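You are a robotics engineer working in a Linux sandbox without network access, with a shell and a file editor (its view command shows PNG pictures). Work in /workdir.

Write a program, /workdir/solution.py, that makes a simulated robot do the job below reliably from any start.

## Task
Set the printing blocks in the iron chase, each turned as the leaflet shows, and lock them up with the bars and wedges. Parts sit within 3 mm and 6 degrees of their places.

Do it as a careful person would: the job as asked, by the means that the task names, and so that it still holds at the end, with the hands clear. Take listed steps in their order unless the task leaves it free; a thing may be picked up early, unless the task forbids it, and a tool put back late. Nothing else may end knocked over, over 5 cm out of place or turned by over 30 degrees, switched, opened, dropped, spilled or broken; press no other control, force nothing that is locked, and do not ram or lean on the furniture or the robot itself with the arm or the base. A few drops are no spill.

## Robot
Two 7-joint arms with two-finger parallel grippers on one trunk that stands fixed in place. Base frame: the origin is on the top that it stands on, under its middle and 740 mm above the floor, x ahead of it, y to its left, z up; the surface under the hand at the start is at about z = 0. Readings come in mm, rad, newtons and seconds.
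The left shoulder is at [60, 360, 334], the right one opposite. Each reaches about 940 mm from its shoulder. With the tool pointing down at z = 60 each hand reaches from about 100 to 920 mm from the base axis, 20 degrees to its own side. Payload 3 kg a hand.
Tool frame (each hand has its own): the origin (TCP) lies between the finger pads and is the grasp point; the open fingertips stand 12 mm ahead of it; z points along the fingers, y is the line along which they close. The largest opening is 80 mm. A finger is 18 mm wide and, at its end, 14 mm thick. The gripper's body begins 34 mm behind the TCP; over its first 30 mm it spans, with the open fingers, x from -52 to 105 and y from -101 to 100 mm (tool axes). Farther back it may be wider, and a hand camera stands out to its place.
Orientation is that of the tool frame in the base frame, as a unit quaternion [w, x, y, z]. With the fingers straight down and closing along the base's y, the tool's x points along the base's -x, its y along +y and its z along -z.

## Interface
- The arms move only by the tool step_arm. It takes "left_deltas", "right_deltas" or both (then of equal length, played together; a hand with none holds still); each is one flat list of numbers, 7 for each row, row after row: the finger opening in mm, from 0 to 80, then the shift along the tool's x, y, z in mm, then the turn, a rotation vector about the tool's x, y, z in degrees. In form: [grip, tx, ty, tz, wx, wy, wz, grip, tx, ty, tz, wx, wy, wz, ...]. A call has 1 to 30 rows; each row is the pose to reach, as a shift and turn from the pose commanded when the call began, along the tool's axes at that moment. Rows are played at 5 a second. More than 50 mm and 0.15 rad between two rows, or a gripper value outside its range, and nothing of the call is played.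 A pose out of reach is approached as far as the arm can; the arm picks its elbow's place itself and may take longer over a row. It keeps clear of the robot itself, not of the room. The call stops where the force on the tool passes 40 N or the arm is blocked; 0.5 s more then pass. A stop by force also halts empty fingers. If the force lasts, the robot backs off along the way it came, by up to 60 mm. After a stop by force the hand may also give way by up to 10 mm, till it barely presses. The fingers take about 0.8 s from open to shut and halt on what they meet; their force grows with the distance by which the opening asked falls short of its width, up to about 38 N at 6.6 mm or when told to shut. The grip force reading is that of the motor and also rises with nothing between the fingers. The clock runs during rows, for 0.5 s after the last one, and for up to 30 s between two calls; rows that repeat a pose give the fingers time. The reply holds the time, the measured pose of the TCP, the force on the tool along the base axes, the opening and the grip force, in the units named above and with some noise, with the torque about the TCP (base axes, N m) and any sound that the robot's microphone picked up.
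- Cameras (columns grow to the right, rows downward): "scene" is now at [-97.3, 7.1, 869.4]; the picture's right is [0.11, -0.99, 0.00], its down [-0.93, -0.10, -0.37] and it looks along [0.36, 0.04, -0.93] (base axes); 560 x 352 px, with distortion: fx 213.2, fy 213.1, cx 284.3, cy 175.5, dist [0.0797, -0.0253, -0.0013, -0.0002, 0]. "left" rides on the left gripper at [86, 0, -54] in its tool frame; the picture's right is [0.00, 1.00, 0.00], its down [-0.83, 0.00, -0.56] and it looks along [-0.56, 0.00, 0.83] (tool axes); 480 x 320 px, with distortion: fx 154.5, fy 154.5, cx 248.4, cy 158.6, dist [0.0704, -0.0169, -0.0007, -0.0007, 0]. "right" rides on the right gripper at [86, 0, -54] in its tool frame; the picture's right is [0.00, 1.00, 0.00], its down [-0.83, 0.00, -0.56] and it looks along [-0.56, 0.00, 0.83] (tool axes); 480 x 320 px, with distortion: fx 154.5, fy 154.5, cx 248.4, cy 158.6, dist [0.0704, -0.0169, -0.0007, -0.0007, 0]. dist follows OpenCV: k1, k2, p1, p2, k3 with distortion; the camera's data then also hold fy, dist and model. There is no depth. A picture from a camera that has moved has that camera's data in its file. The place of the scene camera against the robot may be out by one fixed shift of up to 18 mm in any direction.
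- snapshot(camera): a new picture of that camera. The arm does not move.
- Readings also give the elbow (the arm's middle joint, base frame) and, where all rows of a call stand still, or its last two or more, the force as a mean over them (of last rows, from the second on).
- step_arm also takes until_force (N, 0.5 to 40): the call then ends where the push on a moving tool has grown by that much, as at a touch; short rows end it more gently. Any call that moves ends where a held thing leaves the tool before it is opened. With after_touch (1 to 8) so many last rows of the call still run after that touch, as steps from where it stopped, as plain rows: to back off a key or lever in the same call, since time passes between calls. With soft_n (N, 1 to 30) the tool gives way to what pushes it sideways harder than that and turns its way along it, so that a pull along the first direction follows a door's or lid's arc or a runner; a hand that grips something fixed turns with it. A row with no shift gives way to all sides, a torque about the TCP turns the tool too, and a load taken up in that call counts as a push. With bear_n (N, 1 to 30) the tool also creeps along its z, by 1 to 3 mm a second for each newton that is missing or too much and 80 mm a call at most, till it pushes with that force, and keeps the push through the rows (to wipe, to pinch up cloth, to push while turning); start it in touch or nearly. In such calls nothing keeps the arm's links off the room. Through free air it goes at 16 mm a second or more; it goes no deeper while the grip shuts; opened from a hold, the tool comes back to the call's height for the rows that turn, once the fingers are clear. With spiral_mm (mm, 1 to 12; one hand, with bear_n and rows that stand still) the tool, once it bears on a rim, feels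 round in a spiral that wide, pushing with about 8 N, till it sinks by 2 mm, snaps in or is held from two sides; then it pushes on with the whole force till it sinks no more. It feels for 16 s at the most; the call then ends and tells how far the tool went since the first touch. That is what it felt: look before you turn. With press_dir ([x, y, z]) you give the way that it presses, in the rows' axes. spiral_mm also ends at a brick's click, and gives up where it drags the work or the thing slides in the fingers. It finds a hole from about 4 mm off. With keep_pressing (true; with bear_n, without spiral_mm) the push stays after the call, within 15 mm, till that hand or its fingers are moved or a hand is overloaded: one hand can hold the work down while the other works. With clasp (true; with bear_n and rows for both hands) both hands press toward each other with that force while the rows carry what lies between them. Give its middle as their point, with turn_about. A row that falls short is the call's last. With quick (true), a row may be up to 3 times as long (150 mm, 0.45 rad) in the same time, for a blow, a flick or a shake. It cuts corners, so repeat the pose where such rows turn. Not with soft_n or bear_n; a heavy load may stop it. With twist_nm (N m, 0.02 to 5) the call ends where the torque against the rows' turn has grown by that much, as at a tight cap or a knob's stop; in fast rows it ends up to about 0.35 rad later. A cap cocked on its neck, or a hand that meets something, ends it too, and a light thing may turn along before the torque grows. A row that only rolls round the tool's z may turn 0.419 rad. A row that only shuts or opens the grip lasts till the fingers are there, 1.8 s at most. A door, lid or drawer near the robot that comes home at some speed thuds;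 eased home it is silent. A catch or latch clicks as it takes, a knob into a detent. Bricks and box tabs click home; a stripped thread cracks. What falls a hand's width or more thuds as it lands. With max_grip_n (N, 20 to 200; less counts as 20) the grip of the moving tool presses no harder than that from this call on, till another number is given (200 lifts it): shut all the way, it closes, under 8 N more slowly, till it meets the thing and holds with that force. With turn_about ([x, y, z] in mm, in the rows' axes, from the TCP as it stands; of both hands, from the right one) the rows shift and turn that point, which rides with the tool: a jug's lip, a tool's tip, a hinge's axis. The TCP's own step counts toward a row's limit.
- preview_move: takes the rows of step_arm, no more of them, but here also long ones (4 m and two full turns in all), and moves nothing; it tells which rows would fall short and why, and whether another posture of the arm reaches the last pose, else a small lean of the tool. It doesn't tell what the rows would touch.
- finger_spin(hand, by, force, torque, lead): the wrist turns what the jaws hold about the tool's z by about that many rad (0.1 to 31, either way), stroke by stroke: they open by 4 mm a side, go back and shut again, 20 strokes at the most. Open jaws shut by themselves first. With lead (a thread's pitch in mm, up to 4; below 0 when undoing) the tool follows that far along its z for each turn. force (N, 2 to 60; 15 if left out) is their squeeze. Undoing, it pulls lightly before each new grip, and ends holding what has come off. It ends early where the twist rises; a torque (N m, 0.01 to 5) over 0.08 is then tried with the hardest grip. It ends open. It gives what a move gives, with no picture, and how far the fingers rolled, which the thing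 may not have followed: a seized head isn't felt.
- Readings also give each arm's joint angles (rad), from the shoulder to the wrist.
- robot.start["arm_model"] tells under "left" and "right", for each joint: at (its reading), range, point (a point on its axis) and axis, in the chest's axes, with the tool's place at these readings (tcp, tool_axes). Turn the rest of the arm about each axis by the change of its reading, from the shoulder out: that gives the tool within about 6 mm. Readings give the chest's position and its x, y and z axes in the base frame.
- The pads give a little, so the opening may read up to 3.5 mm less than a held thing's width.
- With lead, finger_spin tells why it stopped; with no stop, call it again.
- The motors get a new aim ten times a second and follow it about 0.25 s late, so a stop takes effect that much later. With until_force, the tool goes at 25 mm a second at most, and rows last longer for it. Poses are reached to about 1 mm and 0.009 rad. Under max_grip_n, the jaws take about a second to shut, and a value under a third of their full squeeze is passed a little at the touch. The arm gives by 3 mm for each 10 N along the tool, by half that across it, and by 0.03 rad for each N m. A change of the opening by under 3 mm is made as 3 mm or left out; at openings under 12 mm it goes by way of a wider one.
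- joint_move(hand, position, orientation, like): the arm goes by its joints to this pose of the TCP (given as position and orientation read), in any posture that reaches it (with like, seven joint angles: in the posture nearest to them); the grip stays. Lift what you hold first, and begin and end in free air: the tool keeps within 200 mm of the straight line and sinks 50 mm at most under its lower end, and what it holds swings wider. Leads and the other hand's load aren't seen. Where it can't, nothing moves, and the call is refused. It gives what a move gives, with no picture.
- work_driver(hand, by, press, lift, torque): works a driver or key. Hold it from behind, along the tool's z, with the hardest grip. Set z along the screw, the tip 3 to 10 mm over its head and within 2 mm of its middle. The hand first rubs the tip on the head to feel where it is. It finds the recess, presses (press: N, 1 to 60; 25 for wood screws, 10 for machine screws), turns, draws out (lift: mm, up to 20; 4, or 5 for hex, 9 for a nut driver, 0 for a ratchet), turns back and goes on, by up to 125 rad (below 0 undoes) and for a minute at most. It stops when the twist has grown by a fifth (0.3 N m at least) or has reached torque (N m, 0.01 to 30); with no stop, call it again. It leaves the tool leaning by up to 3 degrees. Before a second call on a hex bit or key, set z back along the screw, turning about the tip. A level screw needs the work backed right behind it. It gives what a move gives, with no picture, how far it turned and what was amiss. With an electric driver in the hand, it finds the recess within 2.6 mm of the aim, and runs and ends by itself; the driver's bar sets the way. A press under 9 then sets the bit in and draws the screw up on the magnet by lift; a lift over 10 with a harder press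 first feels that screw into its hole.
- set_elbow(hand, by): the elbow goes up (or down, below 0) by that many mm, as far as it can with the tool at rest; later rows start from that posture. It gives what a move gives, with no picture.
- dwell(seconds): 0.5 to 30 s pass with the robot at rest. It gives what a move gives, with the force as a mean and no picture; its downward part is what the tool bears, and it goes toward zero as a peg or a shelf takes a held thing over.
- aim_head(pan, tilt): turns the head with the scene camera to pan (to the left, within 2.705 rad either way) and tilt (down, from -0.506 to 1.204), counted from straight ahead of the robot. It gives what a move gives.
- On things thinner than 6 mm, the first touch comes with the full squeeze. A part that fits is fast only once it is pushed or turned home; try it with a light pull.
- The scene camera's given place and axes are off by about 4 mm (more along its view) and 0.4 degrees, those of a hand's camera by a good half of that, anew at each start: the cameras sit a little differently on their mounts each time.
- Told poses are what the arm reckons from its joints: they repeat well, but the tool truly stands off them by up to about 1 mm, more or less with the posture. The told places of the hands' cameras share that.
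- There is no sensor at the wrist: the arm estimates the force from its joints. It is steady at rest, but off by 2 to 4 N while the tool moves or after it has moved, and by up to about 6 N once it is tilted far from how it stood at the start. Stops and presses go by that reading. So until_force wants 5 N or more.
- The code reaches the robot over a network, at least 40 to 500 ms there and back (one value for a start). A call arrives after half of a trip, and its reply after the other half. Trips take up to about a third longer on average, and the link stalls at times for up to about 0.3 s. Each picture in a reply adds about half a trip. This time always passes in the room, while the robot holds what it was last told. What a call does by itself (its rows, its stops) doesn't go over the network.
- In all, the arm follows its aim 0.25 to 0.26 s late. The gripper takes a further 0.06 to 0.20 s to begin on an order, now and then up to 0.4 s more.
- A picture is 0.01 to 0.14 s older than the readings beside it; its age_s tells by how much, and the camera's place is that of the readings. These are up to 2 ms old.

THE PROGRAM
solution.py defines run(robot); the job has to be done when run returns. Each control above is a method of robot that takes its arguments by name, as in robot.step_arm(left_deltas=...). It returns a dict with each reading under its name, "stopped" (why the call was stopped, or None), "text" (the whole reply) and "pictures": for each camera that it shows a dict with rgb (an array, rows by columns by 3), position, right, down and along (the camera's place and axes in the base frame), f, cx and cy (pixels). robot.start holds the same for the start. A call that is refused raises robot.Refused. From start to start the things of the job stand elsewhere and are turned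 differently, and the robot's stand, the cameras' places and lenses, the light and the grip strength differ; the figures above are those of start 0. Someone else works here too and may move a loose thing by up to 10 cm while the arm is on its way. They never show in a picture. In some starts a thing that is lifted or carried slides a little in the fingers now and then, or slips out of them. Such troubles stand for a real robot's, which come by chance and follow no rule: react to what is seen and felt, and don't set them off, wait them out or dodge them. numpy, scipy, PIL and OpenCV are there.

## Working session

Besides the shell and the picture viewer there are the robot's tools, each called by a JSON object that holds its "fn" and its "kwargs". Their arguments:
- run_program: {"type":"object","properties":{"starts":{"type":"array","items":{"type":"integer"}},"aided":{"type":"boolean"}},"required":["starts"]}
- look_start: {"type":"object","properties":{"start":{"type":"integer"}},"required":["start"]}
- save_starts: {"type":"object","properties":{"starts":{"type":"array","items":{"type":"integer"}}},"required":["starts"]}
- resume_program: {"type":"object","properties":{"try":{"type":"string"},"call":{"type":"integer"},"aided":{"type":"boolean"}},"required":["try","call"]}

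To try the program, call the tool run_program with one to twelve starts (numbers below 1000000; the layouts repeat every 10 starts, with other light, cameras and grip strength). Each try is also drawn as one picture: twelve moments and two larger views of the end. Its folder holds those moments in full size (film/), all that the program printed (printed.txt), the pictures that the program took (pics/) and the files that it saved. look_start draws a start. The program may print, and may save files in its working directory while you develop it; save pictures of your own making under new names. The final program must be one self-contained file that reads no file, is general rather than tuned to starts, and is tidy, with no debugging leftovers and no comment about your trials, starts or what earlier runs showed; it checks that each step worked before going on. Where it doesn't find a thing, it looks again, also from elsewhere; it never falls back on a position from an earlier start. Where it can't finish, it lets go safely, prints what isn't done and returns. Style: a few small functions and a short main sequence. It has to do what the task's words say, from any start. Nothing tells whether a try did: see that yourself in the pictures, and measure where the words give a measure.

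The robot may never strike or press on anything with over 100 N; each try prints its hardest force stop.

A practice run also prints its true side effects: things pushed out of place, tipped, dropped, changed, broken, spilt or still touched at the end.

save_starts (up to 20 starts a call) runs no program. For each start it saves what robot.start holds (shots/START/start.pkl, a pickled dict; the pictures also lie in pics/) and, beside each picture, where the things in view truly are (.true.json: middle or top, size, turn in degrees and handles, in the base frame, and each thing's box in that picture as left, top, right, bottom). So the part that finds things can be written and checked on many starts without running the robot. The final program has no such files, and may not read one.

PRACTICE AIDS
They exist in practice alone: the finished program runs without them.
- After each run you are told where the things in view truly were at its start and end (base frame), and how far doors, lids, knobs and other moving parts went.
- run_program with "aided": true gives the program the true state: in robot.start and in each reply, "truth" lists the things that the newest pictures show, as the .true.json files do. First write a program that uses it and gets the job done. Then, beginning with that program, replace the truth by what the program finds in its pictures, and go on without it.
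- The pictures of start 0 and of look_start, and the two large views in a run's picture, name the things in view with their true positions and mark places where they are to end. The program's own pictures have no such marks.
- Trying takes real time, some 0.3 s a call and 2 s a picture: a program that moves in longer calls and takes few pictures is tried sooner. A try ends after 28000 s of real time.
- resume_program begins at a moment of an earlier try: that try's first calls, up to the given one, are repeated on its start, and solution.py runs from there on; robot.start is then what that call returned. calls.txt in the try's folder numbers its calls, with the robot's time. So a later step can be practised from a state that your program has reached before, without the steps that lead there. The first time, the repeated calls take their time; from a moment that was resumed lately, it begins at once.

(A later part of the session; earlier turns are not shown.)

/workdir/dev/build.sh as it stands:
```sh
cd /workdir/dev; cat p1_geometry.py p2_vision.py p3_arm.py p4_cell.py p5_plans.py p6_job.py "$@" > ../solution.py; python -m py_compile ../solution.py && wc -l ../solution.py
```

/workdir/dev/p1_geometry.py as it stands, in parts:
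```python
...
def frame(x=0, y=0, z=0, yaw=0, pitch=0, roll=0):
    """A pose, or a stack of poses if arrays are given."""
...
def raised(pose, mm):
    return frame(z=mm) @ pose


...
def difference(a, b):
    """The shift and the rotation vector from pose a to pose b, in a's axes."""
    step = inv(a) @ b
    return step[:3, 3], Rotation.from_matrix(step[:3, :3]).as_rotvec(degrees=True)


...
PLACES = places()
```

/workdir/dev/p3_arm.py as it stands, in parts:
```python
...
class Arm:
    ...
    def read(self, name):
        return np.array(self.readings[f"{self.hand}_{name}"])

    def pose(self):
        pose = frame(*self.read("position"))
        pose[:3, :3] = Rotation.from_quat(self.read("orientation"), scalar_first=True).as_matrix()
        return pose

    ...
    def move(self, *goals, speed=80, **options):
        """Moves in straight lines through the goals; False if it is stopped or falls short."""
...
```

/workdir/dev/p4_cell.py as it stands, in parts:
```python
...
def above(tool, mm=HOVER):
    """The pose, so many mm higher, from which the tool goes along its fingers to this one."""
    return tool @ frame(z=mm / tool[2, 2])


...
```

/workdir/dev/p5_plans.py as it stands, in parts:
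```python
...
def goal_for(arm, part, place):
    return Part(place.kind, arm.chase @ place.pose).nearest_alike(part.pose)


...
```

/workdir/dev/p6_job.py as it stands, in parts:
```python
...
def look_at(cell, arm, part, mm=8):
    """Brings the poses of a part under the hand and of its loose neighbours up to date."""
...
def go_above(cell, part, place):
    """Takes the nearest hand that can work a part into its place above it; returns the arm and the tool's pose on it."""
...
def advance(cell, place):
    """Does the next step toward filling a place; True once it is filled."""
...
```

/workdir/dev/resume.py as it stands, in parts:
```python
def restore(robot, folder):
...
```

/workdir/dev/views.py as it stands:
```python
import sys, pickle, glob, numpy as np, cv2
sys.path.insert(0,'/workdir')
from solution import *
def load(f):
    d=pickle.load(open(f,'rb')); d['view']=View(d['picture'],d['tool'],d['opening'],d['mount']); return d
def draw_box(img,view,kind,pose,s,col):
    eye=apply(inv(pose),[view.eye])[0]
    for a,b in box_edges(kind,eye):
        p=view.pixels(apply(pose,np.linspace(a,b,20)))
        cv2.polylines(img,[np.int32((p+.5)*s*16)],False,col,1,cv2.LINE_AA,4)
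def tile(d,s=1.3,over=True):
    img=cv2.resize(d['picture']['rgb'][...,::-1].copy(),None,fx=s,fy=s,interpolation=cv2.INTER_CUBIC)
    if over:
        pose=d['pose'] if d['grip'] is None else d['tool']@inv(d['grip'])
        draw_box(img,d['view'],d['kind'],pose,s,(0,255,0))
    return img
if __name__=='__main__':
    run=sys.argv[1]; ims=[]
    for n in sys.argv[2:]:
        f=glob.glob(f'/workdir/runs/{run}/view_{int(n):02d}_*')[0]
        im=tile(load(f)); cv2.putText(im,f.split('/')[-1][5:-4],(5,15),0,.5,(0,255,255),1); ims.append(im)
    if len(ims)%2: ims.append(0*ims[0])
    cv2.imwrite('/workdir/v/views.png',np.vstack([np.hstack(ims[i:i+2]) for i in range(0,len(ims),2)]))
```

```bash
cd /workdir; cut -c1-130 runs/022_start1/printed.txt | tr -s ' ' | tail -n +231; for s in 3 4 7; do echo "== $s"; grep -n "stopped\|Trying\|shove\|Not done" runs/022_start$s/printed.txt | tr -s ' ' | cut -c1-120 | head -40; done
```

```text
 look short bar [-7.4 0.6 0.7] rating 2.32
 off [-7.4 -9.4 0.7]
 bear [-0.6 0.2 -0.3 0.2 -0.2 -0.2] None [-2. 0.8 7.1]
 shove [ 9.8 4.5 0.1 -0.3 0.2 -0.6] stopped in row 4 [-1.2 -1.8 6.1]
 look short bar [-7.7 0.2 0.7] rating 2.34
 off [-7.7 -9.7 0.7]
 bear [-0.2 -0.3 0.1 -0.3 0.2 0.1] None [-3.6 -3.7 10. ]
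 shove [ 9.9 5.6 -0.2 -0. -0.2 -0.8] stopped in row 4 [-3. -2.2 5.6]
 look short bar [-7.8 0.5 0.6] rating 2.33
Trying again: the short bar does not go home.
 look short bar [ 0.3 -0.2 0.1] rating 2.27
 off [-7.5 -9.7 0.8]
 bear [-0.1 -0.7 -0.3 -0.2 -0. -0.3] None [-2.7 -3.9 9.8]
 shove [ 9.5 5.3 -0.1 -0.4 0.4 -0.8] stopped in row 3 [-0.4 -0.8 1.3]
 look short bar [-7.7 -0.2 0.6] rating 2.36
 off [-7.7 -9.8 0.6]
 bear [-0. -0.3 -0.3 -0. 0.2 0.1] None [-1. -0.6 6.2]
 shove [ 8.4 5.8 2. 0.2 -0.1 -0.4] stopped in row 3 [ 1.6 5.9 -3.2]
 look short bar [-7.3 0.7 0.7] rating 2.25
 off [-7.3 -7.8 0.7]
 bear [-0.8 -0.2 0. 0. -0.2 0.2] None [-0.5 -2.6 6.4]
 shove [-0.5 0.4 2.3 -0. -0.2 -0.4] None [-0.8 -2.8 -0.5]
 look short bar [-5.3 -0.5 0.1] rating 2.07
 home [-5.3 -0.1 0.1]
Carry left long bar [436.3 441.7] -> [233.6 89.3 19.3] tilt 0 t 956.6
 look long bar [-2.8 12.3 0.4] rating 0.00
Trying again: a long bar is not where it was.
Carry left long bar [418.2 506.4] -> [233.6 89.3 19.3] tilt 0 t 974.0
 look long bar [ 1.4 2.4 -0.2] rating 2.30
 lower [-0.4 -0.3 -0.3 -0.1 0.1 -0.2] None
 grip 13.3 26.9
 lower [-0.3 0.1 -0.3 0.1 0.2 0. ] None
 wall at 0.8646301637384788 stopped in row 9 [-0.6 1.9 0.5]
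 lower [-0.1 0.1 -0.1 0.1 0.2 0. ] None
 look long bar [-0.5 1. -0.3] rating 2.32
 off [ -0.1 -17.8 -0.2]
 bear [ 0. -0.4 -0.1 0. 0. 0.1] None [-1.9 -2.9 9.3]
 shove [0.5 0.1 2.6 0.1 0.1 0.1] None [-6.9 -1.2 1.7]
 look long bar [-0.8 10.9 5.7] rating 0.00
Trying again: a long bar is not where it was.
 look long bar [ 0.2 -0. 0.1] rating 1.71
 off [ 0.4 0.7 -0.2]
 bear [-0.2 -0.5 2.5 -0.1 0. 0.2] None [-0.1 0.3 -1. ]
 shove [-0.5 0.6 2.3 -0.1 0.1 0.4] None [-3.7 2.2 -0.3]
 look long bar [-0.4 1. 0.1] rating 1.52
 home [-0.4 0.5 0.1]
inspect leaf [-0.3 0.4 -0.2] 1.32 [ 0. 0. -0.] 0.00
inspect petal [ 0.2 -0.3 -0.8] 1.39 [-0.4 0.5 0.1] 1.42
inspect petal [ 0. 0. -0.] 0.00 [-0.8 -0.6 0. ] 1.42
inspect leaf [-0. 0. 0.1] 1.31 [ 0.2 -0.7 -0.2] 1.34
inspect ring [ 0.3 0.6 -0.1] 1.39 [ 0. 0. -0.] 0.00
inspect petal [-0.6 -0.7 -0. ] 1.38 [ 0.4 0.3 -0.3] 1.43
inspect petal [-0.6 -0.4 0.2] 1.37 [ 0.1 -0.7 -0.1] 1.44
inspect ring [-0.1 -0. 0.9] 1.38 [ 0.3 -0.7 0.1] 1.41
inspect wave [-1.2 0.2 0.2] 1.39 [ 0. 0. -0.] 0.00
inspect wave [-1. 0. 0.] 1.40 [-0.1 -0.7 0.1] 1.35
inspect wave [-0.8 -0. 0. ] 1.41 [-0.1 -0.8 -0.1] 1.38
inspect wave [-0.7 -0.2 -0.1] 1.41 [-0.1 -0.8 0.1] 1.39
inspect short bar [ 0. 0. -0.] 0.00 [-0.5 -1. -0. ] 2.28
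inspect long bar [-0.2 0.3 0.3] 1.96 [-0.8 0.2 0.1] 0.00
Carry left wedge [110.7 -59.1] -> [305. -85.5 12.5] tilt 30 t 1054.3
 look wedge [-1.7 -0.4 -3.5] rating 2.17
 lower [ 0.7 0.3 0.3 -0.2 0.1 -0.1] None
 grip 29.4 26.9
 lower [-0.4 -0.9 -0.1 -0. 0.1 0.2] None
Carry right wedge [305. -85.5] -> [229.6 154.6 18.5] tilt 0 t 1089.5
 look wedge [ 1.2 1.1 -1.4] rating 1.76
 lower [-0.3 -0.4 0.6 -0.1 -0.4 0.1] None
 grip 29.2 27.0
 lower [-1. 0.3 0.4 0.3 0.3 0.3] None
 bear [ 0.8 -0.3 -0.2 0.1 -0. -0.1] None [-3.6 -7.7 19.1]
 look wedge [-0.7 -0.5 -1. ] rating 2.03
 home [-0.7 -0.5 -1. ]
Carry left wedge [ 342.3 -241.3] -> [229.1 63.7 18.5] tilt 0 t 1131.1
 look wedge [-0.7 0.6 -0.7] rating 1.49
 lower [ 0.1 -0.3 -0.4 0.2 0.1 -0.2] None
 grip 29.2 26.8
 lower [ 0.3 -0. -0.4 -0.2 0.1 0.1] None
 bear [-0.4 0.5 -0.2 -0.1 -0. -0.3] stopped in row 6 [ 0.1 1.9 -0.9]
 look wedge [ 0.5 -0.3 0.9] rating 1.91
 home [ 0.5 -0.3 0.9]
Drag left wedge [95.4 17.2] -> [115.4 -17.5 12.5] tilt 58 t 1172.8
 look wedge [ 4.4 -6. -8.4] rating 1.31
 lower [ 1. -0.6 0.6 0. 0.3 0.2] None
 pinch 29.2 26.9
 look wedge [ 4.7 2.5 20. ] rating 1.90
Carry left wedge [115.1 -7.1] -> [ 130. -120.5 12.5] tilt 53 t 1197.3
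 look wedge [-0.4 0.3 0.9] rating 1.80
 lower [ 0.2 -0.6 0.6 -0.1 0.1 -0. ] None
 grip 29.2 26.7
 lower [ 0.3 0.3 -0.7 -0.3 0.1 0.3] None
Carry left wedge [ 130. -120.5] -> [326.1 -10.4 18.5] tilt 0 t 1228.1
 look wedge [ 0.2 -0.5 -0.5] rating 1.68
 lower [ 0.8 0.1 0. -0. -0.2 0.3] None
 grip 29.2 26.8
 lower [-0.4 0.7 -0.4 0. 0. 0. ] None
 bear [-0.6 0.4 -0.2 0. 0. 0. ] None [-5.1 7.4 21.4]
 look wedge [0.2 0.8 0.3] rating 1.93
 home [0.2 0.8 0.3]
inspect leaf [-0.6 0.1 0.1] 1.32 [ 0. 0. -0.] 0.00
inspect petal [ 0.5 -0.2 -0.2] 1.39 [-0.3 0.2 0.1] 1.42
inspect petal [ 0. 0. -0.] 0.00 [-0.5 -0.5 0.1] 1.42
inspect leaf [-0.5 -0.1 -0.2] 1.31 [ 0. -0.5 -0.3] 1.33
inspect ring [ 0.1 0.8 -0.9] 1.39 [ 0. 0. -0.] 0.00
inspect petal [-0.4 -0.8 -0.2] 1.40 [ 0.1 0.2 -0.2] 1.42
inspect petal [-0.8 -0.4 0.3] 1.39 [-0. -0.5 -0. ] 1.44
inspect ring [-0.5 -0.2 0.2] 1.37 [ 0.2 -0.5 0.7] 1.41
inspect wave [-1.3 0. 0.1] 1.40 [ 0. 0. -0.] 0.00
inspect wave [-1.1 -0.2 -0.6] 1.40 [-0.3 -0.3 0.2] 1.35
inspect wave [-1. -0.2 0. ] 1.41 [-0.3 -0.5 -0. ] 1.38
inspect wave [-0.9 -0.3 -0.3] 1.40 [-0.3 -0.6 -0.1] 1.38
inspect short bar [ 0. 0. -0.] 0.00 [-0.6 -0.8 0.2] 2.43
inspect long bar [-0.3 0.1 -0. ] 2.09 [-0.4 0.4 0.2] 0.00
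inspect wedge [0.3 3.6 1.5] 1.36 [-0.4 -1. -0.5] 2.04
inspect wedge [ 0.4 0.1 -0.2] 1.82 [ 0.5 -0.3 2.2] 1.99
inspect wedge [ 0.1 0.4 -3.7] 1.84 [-0. 1.4 0. ] 1.85
== 3
57: lower [-0. -0.1 -0.5 0. 0. 0.2] stopped in row 4
75:Trying again: a ring is not where it was.
116: lower [-0.2 -0.1 -0.4 -0. 0.1 0.2] stopped in row 4
190: lower [-0.1 -0.3 -0.6 0. 0.2 -0.1] stopped in row 4
217: shove [15.4 2.7 -0.4 -0.1 0.6 -2.9] stopped in row 4 [-1. -1.3 1. ]
221: shove [13.5 2.3 -0.4 -0.1 0.1 -2.2] stopped in row 4 [-0.9 -0.1 1.2]
225: shove [12.8 2.4 -0.4 -0.4 0.2 -2.7] stopped in row 3 [-0.3 -0.3 0.9]
227:Trying again: the short bar does not go home.
231: shove [ 0.2 0.4 3. -0.4 -0.1 -0.1] None [ 0.5 -3.7 0.3]
254: wall at 0.7141725929049798 stopped in row 1 [-0.8 -0.8 1.2]
259: shove [-0.3 -0.3 2.8 -0. 0.3 -0.4] None [-5.4 0.4 1. ]
296: lower [ 2.2 0.5 -2.3 0. 0.2 0. ] stopped in row 4
297: bear [ 0.3 -0.8 -0.6 -0. -0.3 0. ] stopped in row 3 [ 0.5 -0.1 -0.6]
== 4
27: lower [-0.2 0.1 -4. -0. 0. -0.1] stopped in row 4
42: draw [ 2.7 -2.1 -0.2 -0. 0.1 0. ] stopped in row 7 [-0.2 -0.2 0.5]
65:Trying again: a petal slipped out of the fingers.
68:Trying again: a petal is not where it was.
73: lower [ 0.7 -0.2 -46.1 -0.2 0.5 0.2] stopped in row 4
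75:Trying again: something is in the way.
92:Trying again: no petal can be reached.
146:Trying again: a wave slipped out of the fingers.
199: shove [18.4 3.9 -0.2 -0.1 0.1 -1.2] stopped in row 3 [ 1. -0.1 -0.7]
203: shove [18.3 5.1 -0.5 -0.1 0.2 -1.7] stopped in row 3 [-0.9 -0.4 0.2]
207: shove [17.1 3.6 -0.4 -0. 0. -1.6] stopped in row 3 [-0.8 -0.9 5.4]
209:Trying again: the short bar does not go home.
213: shove [14.7 3.4 -0.2 -0. 0. -1.3] stopped in row 4 [ 0.7 -0.8 -0.4]
217: shove [14.6 4.4 -0.4 -0.1 0.4 -1.2] stopped in row 3 [-1. -1. 0.2]
221: shove [ 8.4 2.5 1.1 -0.3 -0.2 -0.8] stopped in row 5 [ 2.4 2.7 -1.9]
223:Trying again: the short bar does not go home.
227: shove [-0.5 0. 2.6 -0.1 0.2 0.2] None [-1.3 -5. 1. ]
240: wall at 0.022209581526432487 stopped in row 7 [ 0.1 -2.1 -0.7]
245: shove [ 7.7 -0.2 1.1 0.1 0.3 -0.3] stopped in row 8 [ 4. -1. -2.1]
249: shove [-0.6 -0.1 2.4 0.5 -0. -0. ] None [ 1.8 -0.2 -0.7]
282:Trying again: the wedge does not go home.
286:Trying again: the wedge does not go home.
290:Trying again: the wedge does not go home.
294:Trying again: the wedge does not go home.
298:Trying again: the wedge does not go home.
302:Trying again: the wedge does not go home.
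306:Trying again: the wedge does not go home.
310:Trying again: the wedge does not go home.
314:Trying again: the wedge does not go home.
318:Trying again: the wedge does not go home.
322:Trying again: the wedge does not go home.
326:Trying again: the wedge does not go home.
330:Trying again: the wedge does not go home.
334:Trying again: the wedge does not go home.
338:Trying again: the wedge does not go home.
339:Not done: a wedge could not be set. Still to set: wedge, wedge.
== 7
53: draw [ 0.5 1.5 -0.4 -0.1 0.1 -0.1] stopped in row 7 [ 0.5 -0.6 -0.9]
69: draw [ 0.7 -0.7 -0.3 0. 0. 0.1] stopped in row 7 [-0.2 -1. -0.7]
85: draw [ 0.8 1.8 -0.2 0. 0. 0.2] stopped in row 7 [ 1. 1. -0.3]
114: lower [-0.4 -0.2 -0.3 -0.2 -0.2 -0.1] stopped in row 4
146: lower [ 0.2 0.2 -0.2 0. 0.2 0. ] stopped in row 4
179: lower [ 0.1 0.3 -1.3 -0.1 0.4 0.3] stopped in row 4
188: shove [ 0.4 0.8 2.6 -0.1 -0.2 0.2] None [ 1.4 -5.5 -2.7]
193:Trying again: a long bar is not where it was.
196:Trying again: a long bar is not where it was.
199:Trying again: a long bar is not where it was.
202:Trying again: a long bar is not where it was.
205:Trying again: a long bar is not where it was.
208:Trying again: a long bar is not where it was.
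211:Trying again: a long bar is not where it was.
214:Trying again: a long bar is not where it was.
217:Trying again: a long bar is not where it was.
220:Trying again: a long bar is not where it was.
223:Trying again: a long bar is not where it was.
226:Trying again: a long bar is not where it was.
229:Trying again: a long bar is not where it was.
232:Trying again: a long bar is not where it was.
235:Trying again: a long bar is not where it was.
238:Trying again: a long bar is not where it was.
239:Not done: a long bar could not be set. Still to set: long bar, wedge, wedge, wedge.
```

```bash
cd /workdir; grep -v "s step_arm$\|s joint_move$\|s snapshot$" runs/022_start1/calls.txt | head -20; ls runs/022_start1/pics | wc -l; ls runs/022_start1/film; tail -3 runs/022_start1/calls.txt
```

```text
3 4.7 s aim_head
230
00_0s.png
01_49s.png
02_104s.png
03_148s.png
04_209s.png
05_294s.png
06_455s.png
07_627s.png
08_815s.png
09_955s.png
10_1118s.png
11_1279s.png
660 1273.1 s snapshot
661 1275.7 s joint_move
662 1278.5 s joint_move
```

```bash
cd /workdir; for d in 019_start0 020_start0 021_start0 022_start7 022_start3 022_start4; do echo == $d; grep -B2 -A1 "shove" runs/$d/printed.txt | tr -s ' ' | cut -c1-110 | grep -v "^--" | head -44; done; cat dev/resume.py dev/args.py
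```

```text
== 019_start0
 off [ -5.6 -18.5 0.3]
 bear [-0.4 -0.3 -0.5 0.2 0.1 0.2] None [-1.8 1. 10.6]
 shove [ 0. -0. 2.5 0.1 -0.1 -0.1] None [-3. -4.7 -0.1]
 look short bar [-4.3 0.1 0.3] rating 2.03
 off [ -0.5 -17.7 0.6]
 bear [ 0. -0.2 -0.5 -0.1 0.1 0. ] None [-2.6 -3.6 10.5]
 shove [ 0.8 0.2 2.7 -0.1 -0.2 -0.2] None [-7.4 0.2 3.9]
 look long bar [-0.7 1.6 -0.5] rating 1.73
== 020_start0
== 021_start0
== 022_start7
 off [ -5.4 -18.4 0.5]
 bear [-0. -0.6 -0.4 -0.1 0.2 -0.2] None [-0.9 1.6 9.5]
 shove [ 0.4 0.8 2.6 -0.1 -0.2 0.2] None [ 1.4 -5.5 -2.7]
 look short bar [-4.5 0.3 -0.2] rating 2.01
== 022_start3
 off [ 5.3 16.4 3.9]
 bear [-0.6 -0.6 -0.7 0. 0. 0.1] None [-2.4 -4. 9.5]
 shove [15.4 2.7 -0.4 -0.1 0.6 -2.9] stopped in row 4 [-1. -1.3 1. ]
 look short bar [ 5.2 -0.6 3.4] rating 2.39
 off [ 5.2 14.8 3.4]
 bear [-0.2 0. -0.4 0. 0. 0.1] None [-2.3 -4.7 10.6]
 shove [13.5 2.3 -0.4 -0.1 0.1 -2.2] stopped in row 4 [-0.9 -0.1 1.2]
 look short bar [ 4.9 -2.6 3.1] rating 2.39
 off [ 4.9 10.9 3.1]
 bear [-0.4 0.2 -0.4 -0.2 0.2 -0.2] None [-2.4 -4.4 10.1]
 shove [12.8 2.4 -0.4 -0.4 0.2 -2.7] stopped in row 3 [-0.3 -0.3 0.9]
 look short bar [ 4.6 -4.6 2.8] rating 2.37
 off [4.8 8.4 2.9]
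 bear [-0.4 -0.3 -0.5 0.1 0.2 0.3] None [-2.9 -2.8 9.3]
 shove [ 0.2 0.4 3. -0.4 -0.1 -0.1] None [ 0.5 -3.7 0.3]
 look short bar [ 4.1 -0.1 0.2] rating 2.17
 off [ 0.7 18.1 0.7]
 bear [ 0.2 -0.1 -0.4 0. 0. 0.2] None [-2.1 -4.1 8.9]
 shove [-0.3 -0.3 2.8 -0. 0.3 -0.4] None [-5.4 0.4 1. ]
 look long bar [ 0.4 -0.4 -0.1] rating 1.94
== 022_start4
 off [ 5.5 17.9 1.3]
 bear [ 0.5 -0.2 -0.4 0. 0. 0. ] None [-1.2 -4.2 7.5]
 shove [18.4 3.9 -0.2 -0.1 0.1 -1.2] stopped in row 3 [ 1. -0.1 -0.7]
 look short bar [ 5.5 -1.7 1.7] rating 2.29
 off [ 5.5 16.7 1.7]
 bear [-0.5 0.1 -0.4 0.1 0.1 0. ] None [-1.8 -2.6 5.5]
 shove [18.3 5.1 -0.5 -0.1 0.2 -1.7] stopped in row 3 [-0.9 -0.4 0.2]
 look short bar [ 5.4 -1.4 2. ] rating 2.32
 off [ 5.4 16.9 2. ]
 bear [-0.3 -0.1 -0.4 0. -0.2 0.3] None [-1.1 -3.4 9.2]
 shove [17.1 3.6 -0.4 -0. 0. -1.6] stopped in row 3 [-0.8 -0.9 5.4]
 look short bar [ 5.6 -0.5 1.7] rating 2.25
 off [ 5.2 16.8 1.9]
 bear [-0.9 0.1 -0.5 0. -0.3 -0.2] None [-1.2 -2.1 3.8]
 shove [14.7 3.4 -0.2 -0. 0. -1.3] stopped in row 4 [ 0.7 -0.8 -0.4]
 look short bar [ 5.6 -0.9 1.5] rating 2.22
 off [ 5.6 13.8 1.5]
 bear [-0.6 -0.4 -0.4 -0. 0. -0.2] None [-1.5 -3.5 7.7]
 shove [14.6 4.4 -0.4 -0.1 0.4 -1.2] stopped in row 3 [-1. -1. 0.2]
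 look short bar [ 5.7 -1.1 1.4] rating 2.13
 off [ 5.7 13.6 1.4]
 bear [-0.8 -0. -0.3 0. -0.2 -0.3] None [-0.6 -3.8 8.1]
 shove [ 8.4 2.5 1.1 -0.3 -0.2 -0.8] stopped in row 5 [ 2.4 2.7 -1.9]
 look short bar [ 4.9 -1.1 1.3] rating 2.20
 off [5.2 7.5 1.2]
 bear [ 0.1 0. -0.3 0.1 -0.1 -0.1] None [-1.1 -3.4 9.3]
 shove [-0.5 0. 2.6 -0.1 0.2 0.2] None [-1.3 -5. 1. ]
 look short bar [ 3.6 0.2 -0. ] rating 2.02
 off [ 0.2 19.8 0.7]
 bear [-0.2 0.7 -0.4 0. 0. 0.1] None [ 0.5 -3.9 7.7]
 shove [ 7.7 -0.2 1.1 0.1 0.3 -0.3] stopped in row 8 [ 4. -1. -2.1]
 look long bar [-0.1 -2.1 1. ] rating 2.09
 off [-0.1 5.6 1. ]
 bear [-0.8 0.3 0.3 -0.3 -0.1 0.1] None [ 1.5 -0.6 5.3]
 shove [-0.6 -0.1 2.4 0.5 -0. -0. ] None [ 1.8 -0.2 -0.7]
 look long bar [-0.2 0.9 0.4] rating 1.64

def restore(robot, folder):
    now = robot.start['time']
    f = min(glob.glob(f'/workdir/runs/{folder}/state_*'), key=lambda f: abs(float(f.split('state_')[1][:7]) - now))
    state, readings = pickle.load(open(f, 'rb')); print('state', f[-20:], 'now', now)
    for k in readings: robot.start.setdefault(k, readings[k])
    cell = Cell(robot)
    def rich(o):
        if isinstance(o, tuple) and isinstance(o[0], str):
            if o[0] == 'Box': return Box(o[1], o[2])
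            p = Part(o[1], o[2]); p.rating = o[3]; return p
        return [rich(x) for x in o] if isinstance(o, list) else o
    for a, s in zip(cell.arms, state.pop('armstate')): a.grip, a.mount, a.chase = s
    for k, v in state.items(): setattr(cell, k, rich(v))
    return cell

def talk(robot):
    jm, pm = robot.joint_move, robot.preview_move
    def joint_move(**k):
        try: return jm(**k)
        except robot.Refused as e: print('   refused', np.array(k['position']), str(e)[:150]); raise
    def preview_move(**k):
        r = pm(**k); print('   preview', r['text'][:330].replace('\n', ' ')); return r
    robot.joint_move, robot.preview_move = joint_move, preview_move

def run(robot):
    cell = restore(robot, FOLDER)
    if TALK: talk(robot)
    try:
        for kinds in (BLOCKS, BLOCKS + BARS, tuple(SIZES)):
            if not unfilled(cell, kinds): continue
            for place in unfilled(cell, kinds): fill(cell, place)
            inspect(cell)
            for place in unfilled(cell, kinds): fill(cell, place)
    except Trouble as t: print('Not done', t)
    for arm in cell.arms: cell.swing(arm, arm.chain.parked(cell.chase[:3, 3]))
FOLDER='019_start0'; TALK=1
```

```bash
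cd /workdir; ls runs/022_start4/state*; f=$(ls runs/022_start4/state*_12.pkl | head -1); t=$(echo $f | sed 's/.*state_0*//; s/_12.pkl//'); grep " $t s" runs/022_start4/calls.txt
cat > dev/x1.py <<'EOF'

def creep(arm, part, cell, name, grip, dz, rise=0, n=9):
    tool = part.pose @ grip
    arm.move(above(tool, arm.pose()[2, 3] - tool[2, 3]))
    arm.move(raised(tool, 3), until_force=10)
    arm.move(raised(arm.pose(), -5), speed=10, until_force=26)
    print(name, 'contact', np.r_[difference(tool, arm.pose())], arm.read('contact_force'))
    arm.move(raised(arm.pose(), dz), speed=10)
    print('   at', np.r_[difference(tool, arm.pose())], arm.read('contact_force'))
    f0 = arm.read('contact_force')
    way = cell.chase[:3, 1]
    for i in range(n):
        arm.move(frame(*way * 1.2 + [0, 0, rise * (i > 2)]) @ arm.pose(), speed=10)
        f = arm.read('contact_force')
        print('   ', np.r_[difference(tool, arm.pose())][:3], f)
        if abs(f[1] - f0[1]) > 22: break
    back = frame(*-way * 4) @ arm.pose()
    arm.move(back, raised(back, 50))
    look_at(cell, arm, part)
    print('   off', np.r_[difference(goal_for(arm, part, PLACES[12]), part.pose)][[0, 1, 5]])

def run(robot):
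    cell = restore(robot, '022_start4')
    place = PLACES[12]
    advance(cell, place)
    part = next(p for p in cell.loose if p.kind == 'short bar')
    part.pose[2, 3] = place.pose[2, 3]
    arm, grip = go_above(cell, part, place)
    look_at(cell, arm, part)
    g = grip @ frame(2.5)
    creep(arm, part, cell, 'bearing', g, 0, n=8)
    creep(arm, part, cell, 'hover', g, 2.8, n=6)
    creep(arm, part, cell, 'hover2', g, 3.5, n=6)
    creep(arm, part, cell, 'rising', g, 0, rise=.7, n=7)
EOF
sh dev/build.sh log.py resume.py x1.py
```

```text
runs/022_start4/state_00062.1_00.pkl
runs/022_start4/state_00121.6_01.pkl
runs/022_start4/state_00153.1_02.pkl
runs/022_start4/state_00187.8_03.pkl
runs/022_start4/state_00220.9_04.pkl
runs/022_start4/state_00281.1_05.pkl
runs/022_start4/state_00665.1_06.pkl
runs/022_start4/state_00708.8_07.pkl
runs/022_start4/state_00771.7_08.pkl
runs/022_start4/state_00809.5_09.pkl
runs/022_start4/state_00845.6_10.pkl
runs/022_start4/state_00936.1_11.pkl
runs/022_start4/state_01010.0_12.pkl
runs/022_start4/state_01095.1_13.pkl
runs/022_start4/state_01181.2_14.pkl
runs/022_start4/state_01216.4_15.pkl
495 1010.0 s joint_move
1400 ../solution.py
```

{"fn": "resume_program", "kwargs": {"try": "022_start4", "call": 495}}

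```text
start 4: the program ran to its end; ended at 1089 s after 68 calls; force stops 0; side effects: none; picture: runs/023_start4/film.png
truly, at the start (base frame, mm): green leaf block middle [461.0, 322.0, 14.0], turned -51.0 degrees; red petal block middle [470.0, 15.0, 14.0], turned -97.0 degrees; red petal block middle [180.0, 360.0, 14.0], turned 124.0 degrees; green leaf block middle [382.0, -223.0, 14.0], turned 176.0 degrees; purple ring block middle [150.0, -101.0, 14.0], turned 141.0 degrees; red petal block middle [242.0, 475.0, 14.0], turned 70.0 degrees; red petal block middle [91.0, 175.0, 14.0], turned -40.0 degrees; purple ring block middle [50.0, 546.0, 14.0], turned 93.0 degrees; blue wave block middle [302.0, 349.0, 14.0], turned -16.0 degrees; blue wave block middle [215.0, -189.0, 14.0], turned 1.0 degrees; blue wave block middle [469.0, -173.0, 14.0], turned -97.0 degrees; blue wave block middle [173.0, 279.0, 14.0], turned 104.0 degrees; short locking bar middle [384.0, -101.0, 7.0], turned -88.0 degrees; long locking bar middle [383.0, 502.0, 7.0], turned -81.0 degrees; brown wedge middle [464.0, 92.0, 13.0], turned -152.0 degrees; brown wedge middle [456.0, 194.0, 13.0], turned 87.0 degrees
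truly, at the end (base frame, mm): green leaf block middle [371.0, 278.0, 20.0], turned 0.0 degrees; red petal block middle [371.0, 233.0, 20.0], turned -90.0 degrees; red petal block middle [326.0, 233.0, 20.0], turned 0.0 degrees; green leaf block middle [371.0, 143.0, 20.0], turned -90.0 degrees; purple ring block middle [326.0, 278.0, 20.0], turned 180.0 degrees; red petal block middle [326.0, 188.0, 20.0], turned 90.0 degrees; red petal block middle [371.0, 188.0, 20.0], turned 180.0 degrees; purple ring block middle [326.0, 143.0, 20.0], turned 0.0 degrees; blue wave block middle [281.0, 233.0, 20.0], turned -90.0 degrees; blue wave block middle [281.0, 188.0, 20.0], turned -90.0 degrees; blue wave block middle [281.0, 278.0, 20.0], turned -90.0 degrees; blue wave block middle [281.0, 143.0, 20.0], turned -90.0 degrees; short locking bar middle [320.0, 113.0, 13.0], turned 0.0 degrees; long locking bar middle [383.0, 502.0, 7.0], turned -81.0 degrees; brown wedge middle [464.0, 92.0, 13.0], turned -152.0 degrees; brown wedge middle [456.0, 194.0, 13.0], turned 87.0 degrees
state state_01010.0_12.pkl now 1010.0
Carry right short bar [ 384.  -100.9] -> [320.1  94.2  19.3] tilt 0 t 1010.0
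  look short bar [0.9 0.7 0.6] rating 2.00
  lower [-0.1 -0.4  0.1  0.2  0.   0. ] None
  grip 13.1 29.1
  lower [-0.1  0.7  0.   0.   0.2 -0.2] None
  look short bar [-0.5  1.   1.9] rating 2.46
bearing contact [-0.6 -0.5 -0.5  0.2  0.  -0.1] [ 1.2 -3.5  4.4]
   at [-0.6 -0.5 -0.5  0.2  0.  -0.1] [ 1.2 -3.5  4.4]
    [-0.7 -0.6 -0.5] [ 0.6 -7.   6.3]
    [-2.2 -0.8 -0.4] [ 1.2 -6.   5.2]
    [-3.8 -0.8 -0.2] [ 0.9 -5.5  5.5]
    [-3.9 -0.8 -0.2] [ 0.5 -7.4  6.2]
    [-6.1 -1.2 -0.3] [ 0.9 -4.2  5.3]
    [-6.1 -1.2 -0.3] [ 2.2 -7.2  6. ]
    [-7.3 -1.  -0.3] [-0.4 -7.8  6.3]
    [-8.1 -1.2 -0.5] [-0.4 -8.3  7.4]
  look short bar [-0.2 -5.5  0.4] rating 2.18
   off [ 5.5 14.   2.3]
hover contact [-0.7 -0.3 -0.3 -0.2  0.2 -0. ] [-1.5 -2.2  6.4]
   at [-0.5 -0.2 -1.2 -0.2  0.1 -0.2] [ 0.  -0.3  0.2]
    [-1.5 -0.3 -1.3] [-0.2 -0.7  0.1]
    [-2.7 -0.6 -1.4] [ 0.2 -0.7  0.3]
    [-4.2 -0.7 -1.2] [-0.3 -1.3 -0.8]
    [-5.2 -0.6 -1.2] [-0.6 -1.9 -1.1]
    [-6.2 -0.6 -1.3] [-0.3 -2.5 -1.1]
    [-7.8 -1.  -1.1] [-0.1 -3.3 -1. ]
  look short bar [-0.3 -5.3  0.2] rating 2.20
   off [5.4 8.7 2.6]
hover2 contact [-0.1 -0.1 -0.1 -0.4  0.1  0. ] [-1.7 -3.2  4.4]
   at [-0.2 -0.  -1.  -0.3 -0.   0. ] [-1.2 -0.8 -1.6]
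    [-1.1  0.2 -1.2] [-0.8 -1.2 -1.5]
    [-2.4 -0.  -1.4] [-0.3 -1.4 -1.3]
    [-3.7  0.1 -1.3] [-0.3 -1.3 -1.2]
    [-4.6 -0.  -1.3] [ 0.3 -1.4 -1.2]
    [-6.4 -0.5 -1.3] [ 0.5 -1.8 -1.8]
    [-7.3 -0.6 -1.1] [ 1.3 -1.2 -1.1]
  look short bar [ 0.1 -5.4  0.1] rating 2.12
   off [5.8 3.3 2.7]
rising contact [ 0.8 -0.4  2.1 -0.2 -0.1  0.3] [ 0.6 -0.3  0.4]
   at [ 0.9 -0.4  2.1 -0.3 -0.   0.3] [ 0.6 -0.3  0.5]
    [-0.3 -0.6  2.3] [ 0.6 -0.5  0.3]
    [-1.4 -0.5  2.1] [ 0.9 -0.4  0.2]
    [-3.1  0.4  2.1] [ 0.9 -0.6 -1.3]
    [-4.1 -0.   1.3] [ 0.2 -0.4 -1.9]
    [-5.8 -0.1  1.2] [-0.4 -1.1 -2.1]
    [-6.1 -0.1  0.7] [-0.3 -3.3 -2.9]
    [-6.4 -0.2  0.5] [-0.4 -6.2 -2.9]
  look short bar [-0.2 -3.  -2.5] rating 1.98
   off [5.8 0.3 0.2]
```

```bash
cd /workdir; sed -n 58,100p runs/022_start4/printed.txt | tr -s ' ' | cut -c1-130; sed -n 140,152p runs/022_start4/printed.txt | tr -s ' ' | cut -c1-130
```

```text
 draw [-1.8 1.2 -0.3 -0. 0. -0.2] None [-3.8 -7.6 6.4]
 look ring [-1. 0.8 0.1] rating 1.43
 home [-0. 0.4 0.3]
Carry left petal [242.1 474.2] -> [130. 154.3 14. ] tilt 30 t 281.1
 look petal [-0.4 0.5 0. ] rating 1.28
 lower [ 0.6 -0.2 0.3 -0.2 0.1 -0. ] None
 grip 44.4 29.3
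Trying again: a petal slipped out of the fingers.
Carry left petal [319.3 389.6] -> [130. 154.3 14. ] tilt 30 t 308.1
 look petal [-4.8 4. -4. ] rating 0.96
Trying again: a petal is not where it was.
Carry left petal [179.9 358.8] -> [340. 364.3 14. ] tilt 53 t 570.2
 look petal [1.6 0.5 0. ] rating 1.42
 lower [ 0.3 -0.2 -0.2 -0.1 -0.1 -0. ] None
 grip 44.4 28.6
 lower [ 0.7 -0.2 -46.1 -0.2 0.5 0.2] stopped in row 4
 lower [ 0.5 0.3 -0.2 0. 0. -0.1] None
Trying again: something is in the way.
Carry left petal [180.9 360.1] -> [200. 14.3 14. ] tilt 53 t 603.9
 look petal [-0.4 0.3 -0.1] rating 1.42
 lower [ 0.4 -0.2 0.4 -0.2 0.1 0.1] None
 grip 44.4 28.4
 lower [ 0.7 0. -2.6 0.1 0.2 -0.1] None
Carry right petal [200. 14.3] -> [320.3 213.7 20. ] tilt 0 t 631.3
 look petal [ 0.6 -0.6 0.5] rating 1.39
 lower [ 0.5 0. -0.1 0.2 0. 0.1] None
 grip 44.2 29.0
 lower [ 0.3 0.4 -0.3 0.2 -0. -0. ] None
 look petal [ 0.3 -0.2 -0.7] rating 1.42
 off [18.8 -6.2 -0.7]
 bear [ 0.4 -1.1 -0.4 -0.1 0. -0.2] None [ 2. -2.1 7.1]
 draw [-2.3 1.3 -0.3 -0.1 0. -0. ] None [-4.1 -8.2 6.7]
 look petal [ 0.6 -0.2 0.1] rating 1.42
 home [-0.2 -0.3 0.1]
Trying again: no petal can be reached.
Carry right petal [330.8 388.8] -> [307.8 181.2 20. ] tilt 0 t 672.1
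 look petal [-0.3 -0.5 -0. ] rating 1.41
 lower [ 0.2 0.1 -1.1 0.1 -0.1 0.3] None
 grip 44.2 28.9
 lower [ 0. -0.1 -0.7 0.1 0.1 -0.2] None
 look petal [-0.7 0.8 0.2] rating 1.39
 off [-19.2 -5.2 0.2]
 bear [-0.4 0.4 -0.2 0.2 0. -0. ] None [-0.1 -3.9 5.2]
 look wave [ 0.1 -0.4 0.2] rating 1.41
 home [-0.6 -0.2 -0.2]
Carry left wave [ 215. -188.7] -> [305. -90.7 14. ] tilt 0 t 845.6
 look wave [-0.1 -0.4 -0. ] rating 1.38
 lower [-0.4 0.5 0.3 -0.1 -0. 0.2] None
 grip 44.4 28.7
Trying again: a wave slipped out of the fingers.
Carry left wave [ 217.1 -188.3] -> [305. -90.7 14. ] tilt 0 t 870.2
 look wave [ 0.8 -0.4 -0.3] rating 1.39
 lower [-0.2 0.2 0.3 0. 0. 0.2] None
 grip 44.4 29.1
 lower [-0.1 0.8 -0.5 -0.1 0.2 -0.2] None
Carry right wave [305. -90.7] -> [275.3 168.8 20. ] tilt 0 t 900.8
```

```bash
cd /workdir; cat > dev/x1.py <<'EOF'

def trial(arm, part, cell, name, grip, dz, speed, lateral, mm=7):
    tool = part.pose @ grip
    arm.move(above(tool, arm.pose()[2, 3] - tool[2, 3]))
    arm.move(raised(tool, 3), until_force=10)
    arm.move(raised(arm.pose(), -5), speed=10, until_force=26)
    if dz: arm.move(raised(arm.pose(), dz), speed=10)
    print(name, 'at', np.r_[difference(tool, arm.pose())][:3], arm.read('contact_force'))
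    way = cell.chase[:3, 1] + lateral * cell.chase[:3, 0]
    arm.move(frame(*way * mm) @ arm.pose(), speed=speed, until_force=20)
    print('   ', np.r_[difference(tool, arm.pose())][:3], arm.read('contact_force'), arm.readings['stopped'])
    back = frame(*-way * 4) @ arm.pose()
    arm.move(back, raised(back, 50))
    look_at(cell, arm, part)

def run(robot):
    cell = restore(robot, '022_start4')
    place = PLACES[12]
    advance(cell, place)
    part = next(p for p in cell.loose if p.kind == 'short bar')
    part.pose[2, 3] = place.pose[2, 3]
    arm, grip = go_above(cell, part, place)
    look_at(cell, arm, part)
    g = grip @ frame(2.5)
    trial(arm, part, cell, 'bear fast straight', g, 0, 15, 0)
    trial(arm, part, cell, 'bear slow lateral', g, 0, 5, .25)
    trial(arm, part, cell, 'hover fast lateral', g, 2.8, 15, .25)
    trial(arm, part, cell, 'hover fast straight', g, 2.8, 15, 0)
EOF
sh dev/build.sh log.py resume.py x1.py
```

```text
1394 ../solution.py
```

{"fn": "resume_program", "kwargs": {"try": "022_start4", "call": 495}}

```text
start 4: the program ran to its end; ended at 1070 s after 43 calls; force stops 2, the hardest at 40 N; side effects: none; picture: runs/024_start4/film.png
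truly, at the start (base frame, mm): green leaf block middle [461.0, 322.0, 14.0], turned -51.0 degrees; red petal block middle [470.0, 15.0, 14.0], turned -97.0 degrees; red petal block middle [180.0, 360.0, 14.0], turned 124.0 degrees; green leaf block middle [382.0, -223.0, 14.0], turned 176.0 degrees; purple ring block middle [150.0, -101.0, 14.0], turned 141.0 degrees; red petal block middle [242.0, 475.0, 14.0], turned 70.0 degrees; red petal block middle [91.0, 175.0, 14.0], turned -40.0 degrees; purple ring block middle [50.0, 546.0, 14.0], turned 93.0 degrees; blue wave block middle [302.0, 349.0, 14.0], turned -16.0 degrees; blue wave block middle [215.0, -189.0, 14.0], turned 1.0 degrees; blue wave block middle [469.0, -173.0, 14.0], turned -97.0 degrees; blue wave block middle [173.0, 279.0, 14.0], turned 104.0 degrees; short locking bar middle [384.0, -101.0, 7.0], turned -88.0 degrees; long locking bar middle [383.0, 502.0, 7.0], turned -81.0 degrees; brown wedge middle [464.0, 92.0, 13.0], turned -152.0 degrees; brown wedge middle [456.0, 194.0, 13.0], turned 87.0 degrees
truly, at the end (base frame, mm): green leaf block middle [372.0, 278.0, 20.0], turned 0.0 degrees; red petal block middle [372.0, 233.0, 20.0], turned -90.0 degrees; red petal block middle [327.0, 233.0, 20.0], turned 0.0 degrees; green leaf block middle [372.0, 142.0, 20.0], turned -90.0 degrees; purple ring block middle [327.0, 278.0, 20.0], turned 180.0 degrees; red petal block middle [326.0, 188.0, 20.0], turned 90.0 degrees; red petal block middle [372.0, 188.0, 20.0], turned -180.0 degrees; purple ring block middle [326.0, 143.0, 20.0], turned 0.0 degrees; blue wave block middle [281.0, 233.0, 20.0], turned -90.0 degrees; blue wave block middle [281.0, 187.0, 20.0], turned -90.0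 degrees; blue wave block middle [281.0, 278.0, 20.0], turned -90.0 degrees; blue wave block middle [281.0, 142.0, 20.0], turned -90.0 degrees; short locking bar middle [320.0, 104.0, 13.0], turned 2.0 degrees; long locking bar middle [383.0, 502.0, 7.0], turned -81.0 degrees; brown wedge middle [464.0, 92.0, 13.0], turned -152.0 degrees; brown wedge middle [456.0, 194.0, 13.0], turned 87.0 degrees
state state_01010.0_12.pkl now 1010.0
Carry right short bar [ 384.  -100.9] -> [320.1  94.2  19.3] tilt 0 t 1010.0
  look short bar [0.9 0.6 0.5] rating 1.99
  lower [ 0.   0.2  0.8  0.1  0.4 -0. ] None
  grip 13.1 29.3
  lower [-0.2  0.2 -0.2 -0.   0.  -0.3] None
  look short bar [ 0.5 -0.2  1.4] rating 2.36
bear fast straight at [-0.2 -0.7 -0.5] [ 0.3 -3.5  5.5]
    [-1.4 -1.  -0.4] [ 0.9 -1.3  0.8] stopped in row 3 (right hand): the force on the tool passed its limit at 40 N (the readings are from after the stop); the commanded pose is now the measured one
  look short bar [-0.  -0.3  0. ] rating 2.35
bear slow lateral at [-0.5 -0.5 -0.4] [-2.7 -3.3  7.2]
    [-2.5 -2.  -0.6] [-0.4 -0.8 -0.5] stopped in row 5 (right hand): the force on the tool passed its limit at 40 N (the readings are from after the stop); the commanded pose is now the measured one
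  look short bar [-0.1 -0.   0. ] rating 2.34
hover fast lateral at [-0.3 -0.2 -0.5] [-0.1 -1.6  0.8]
    [-6.9 -2.1 -0.4] [ 0.3 -1.9 -0.9] None
  look short bar [ 0.  -5.1  0.2] rating 2.16
hover fast straight at [ 0.5  0.5 -1. ] [-1.1 -0.3 -1.2]
    [-6.5  0.2 -0.9] [-0.1 -2.  -0.8] None
  look short bar [-0.  -4.4  0.3] rating 2.15
```

```bash
cd /workdir; awk '$2>278 && $2<335' runs/022_start4/calls.txt | tr '\n' ';'; ls runs/022_start4/pics | sed -n 1,75p | tr '\n' ' '
```

```text
155 279.7 s step_arm;156 281.1 s step_arm;157 281.2 s snapshot;158 285.7 s step_arm;159 289.1 s joint_move;160 293.9 s joint_move;161 294.0 s snapshot;162 294.9 s step_arm;163 297.9 s step_arm;164 299.6 s step_arm;165 301.2 s step_arm;166 303.1 s joint_move;167 308.1 s joint_move;168 308.2 s snapshot;169 317.8 s step_arm;170 319.6 s joint_move;171 319.7 s snapshot;172 321.8 s joint_move;173 321.9 s snapshot;174 328.1 s joint_move;175 328.2 s snapshot;176 333.9 s joint_move;177 334.0 s snapshot;000_left.json 000_left.png 000_right.json 000_right.png 000_scene.json 000_scene.png 007_left.json 007_left.png 010_left.json 010_left.png 012_left.json 012_left.png 015_left.json 015_left.png 017_left.json 017_left.png 023_right.json 023_right.png 025_right.json 025_right.png 028_right.json 028_right.png 031_right.json 031_right.png 033_right.json 033_right.png 036_right.json 036_right.png 039_left.json 039_left.png 042_left.json 042_left.png 044_left.json 044_left.png 046_left.json 046_left.png 052_right.json 052_right.png 066_right.json 066_right.png 074_right.json 074_right.png 077_right.json 077_right.png 092_right.json 092_right.png 099_right.json 099_right.png 104_right.json 104_right.png 116_right.json 116_right.png 123_right.json 123_right.png 128_left.json 128_left.png 141_left.json 141_left.png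 148_left.json 148_left.png 151_left.json 151_left.png 166_right.json 166_right.png 180_right.json 180_right.png 186_right.json 186_right.png 191_left.json 191_left.png 199_left.json 199_left.png 202_left.json 202_left.png 204_left.json 
```

```bash
cd /workdir; ls runs/022_start4/pics | grep png | sed -n 36,46p | tr '\n' ' '; python -c "
import cv2,numpy as np
ims=[cv2.resize(cv2.imread(f'runs/022_start4/pics/{n}_left.png'),None,fx=1.4,fy=1.4,interpolation=cv2.INTER_CUBIC) for n in (191,199,202,204)]
cv2.imwrite('v/a.png',np.vstack([np.hstack(ims[:2]),np.hstack(ims[2:])]))"
```

```text
199_left.png 202_left.png 204_left.png 207_left.png 209_left.png 211_left.png 214_left.png 216_left.png 218_left.png 221_left.png 223_left.png 
```

View /workdir/v/a.png

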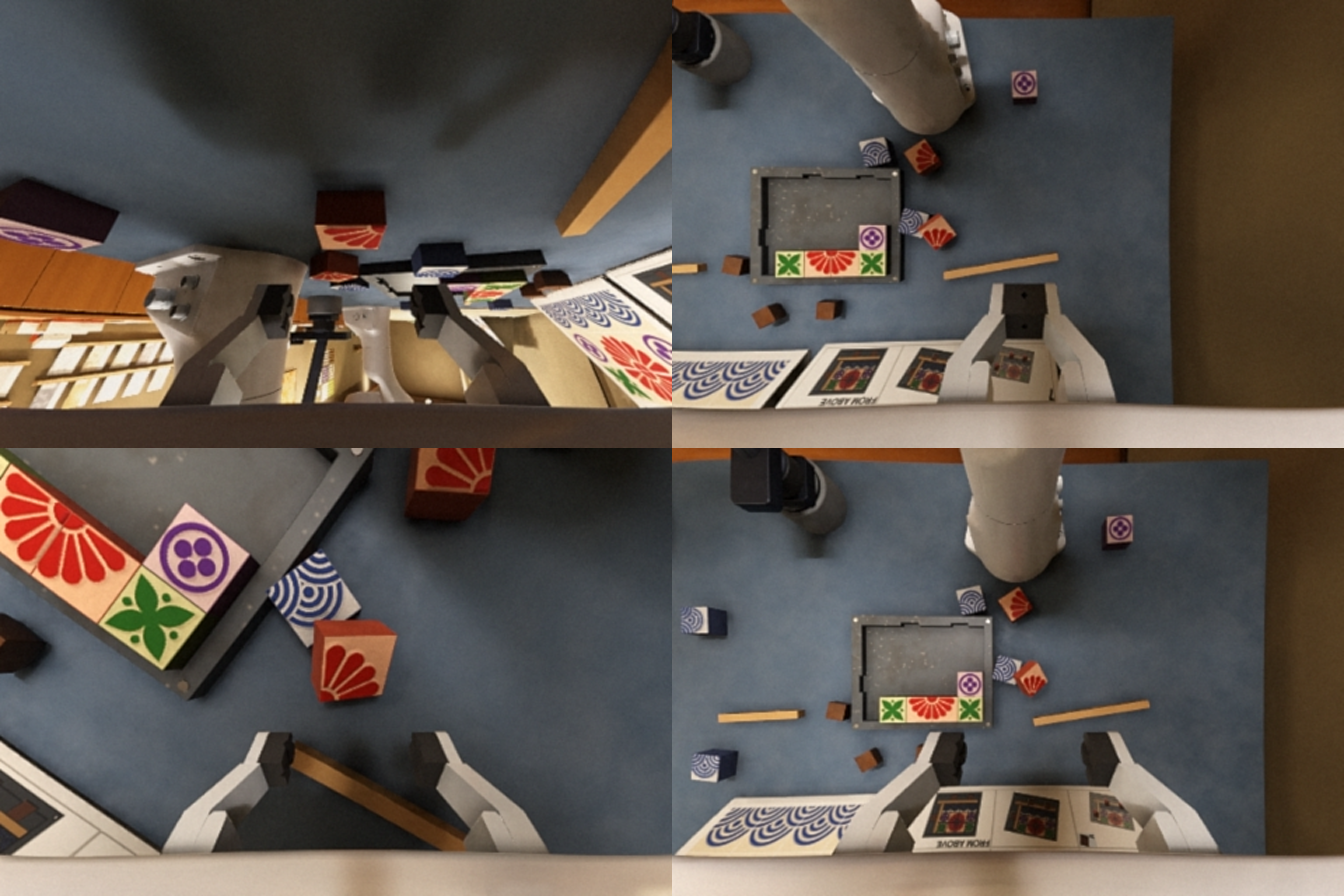

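```bash
cd /workdir; ls runs/022_start7/view* | head -8; ls runs/022_start4/view* | sed -n 12,26p; grep -c slipped runs/*/printed.txt | grep -v ":0"; python dev/views.py 022_start7 5 6; cp v/views.png v/a.png; python dev/views.py 022_start4 19 20 21 22; python -c "
import cv2,numpy as np
cv2.imwrite('v/a.png',np.vstack([cv2.imread('v/a.png'),cv2.imread('v/views.png')]))"
```

```text
runs/022_start7/view_01_look_wedge.pkl
runs/022_start7/view_02_held_wedge.pkl
runs/022_start7/view_03_look_short_bar.pkl
runs/022_start7/view_04_look_short_bar.pkl
runs/022_start7/view_05_look_short_bar.pkl
runs/022_start7/view_06_held_short_bar.pkl
runs/022_start7/view_07_look_short_bar.pkl
runs/022_start7/view_08_held_short_bar.pkl
runs/022_start4/view_12_look_short_bar.pkl
runs/022_start4/view_13_look_long_bar.pkl
runs/022_start4/view_14_held_long_bar.pkl
runs/022_start4/view_15_look_long_bar.pkl
runs/022_start4/view_16_held_long_bar.pkl
runs/022_start4/view_17_look_long_bar.pkl
runs/022_start4/view_18_look_long_bar.pkl
runs/022_start4/view_19_look_long_bar.pkl
runs/022_start4/view_20_look_wedge.pkl
runs/022_start4/view_21_held_wedge.pkl
runs/022_start4/view_22_look_wedge.pkl
runs/022_start4/view_23_look_wedge.pkl
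runs/022_start4/view_24_held_wedge.pkl
runs/022_start4/view_25_look_wedge.pkl
runs/022_start4/view_26_look_wedge.pkl
runs/008_start0/printed.txt:1
runs/009_start0/printed.txt:3
runs/009_start6/printed.txt:2
runs/014_start0/printed.txt:1
runs/014_start6/printed.txt:2
runs/018_start0/printed.txt:1
runs/019_start0/printed.txt:1
runs/022_start4/printed.txt:2
```

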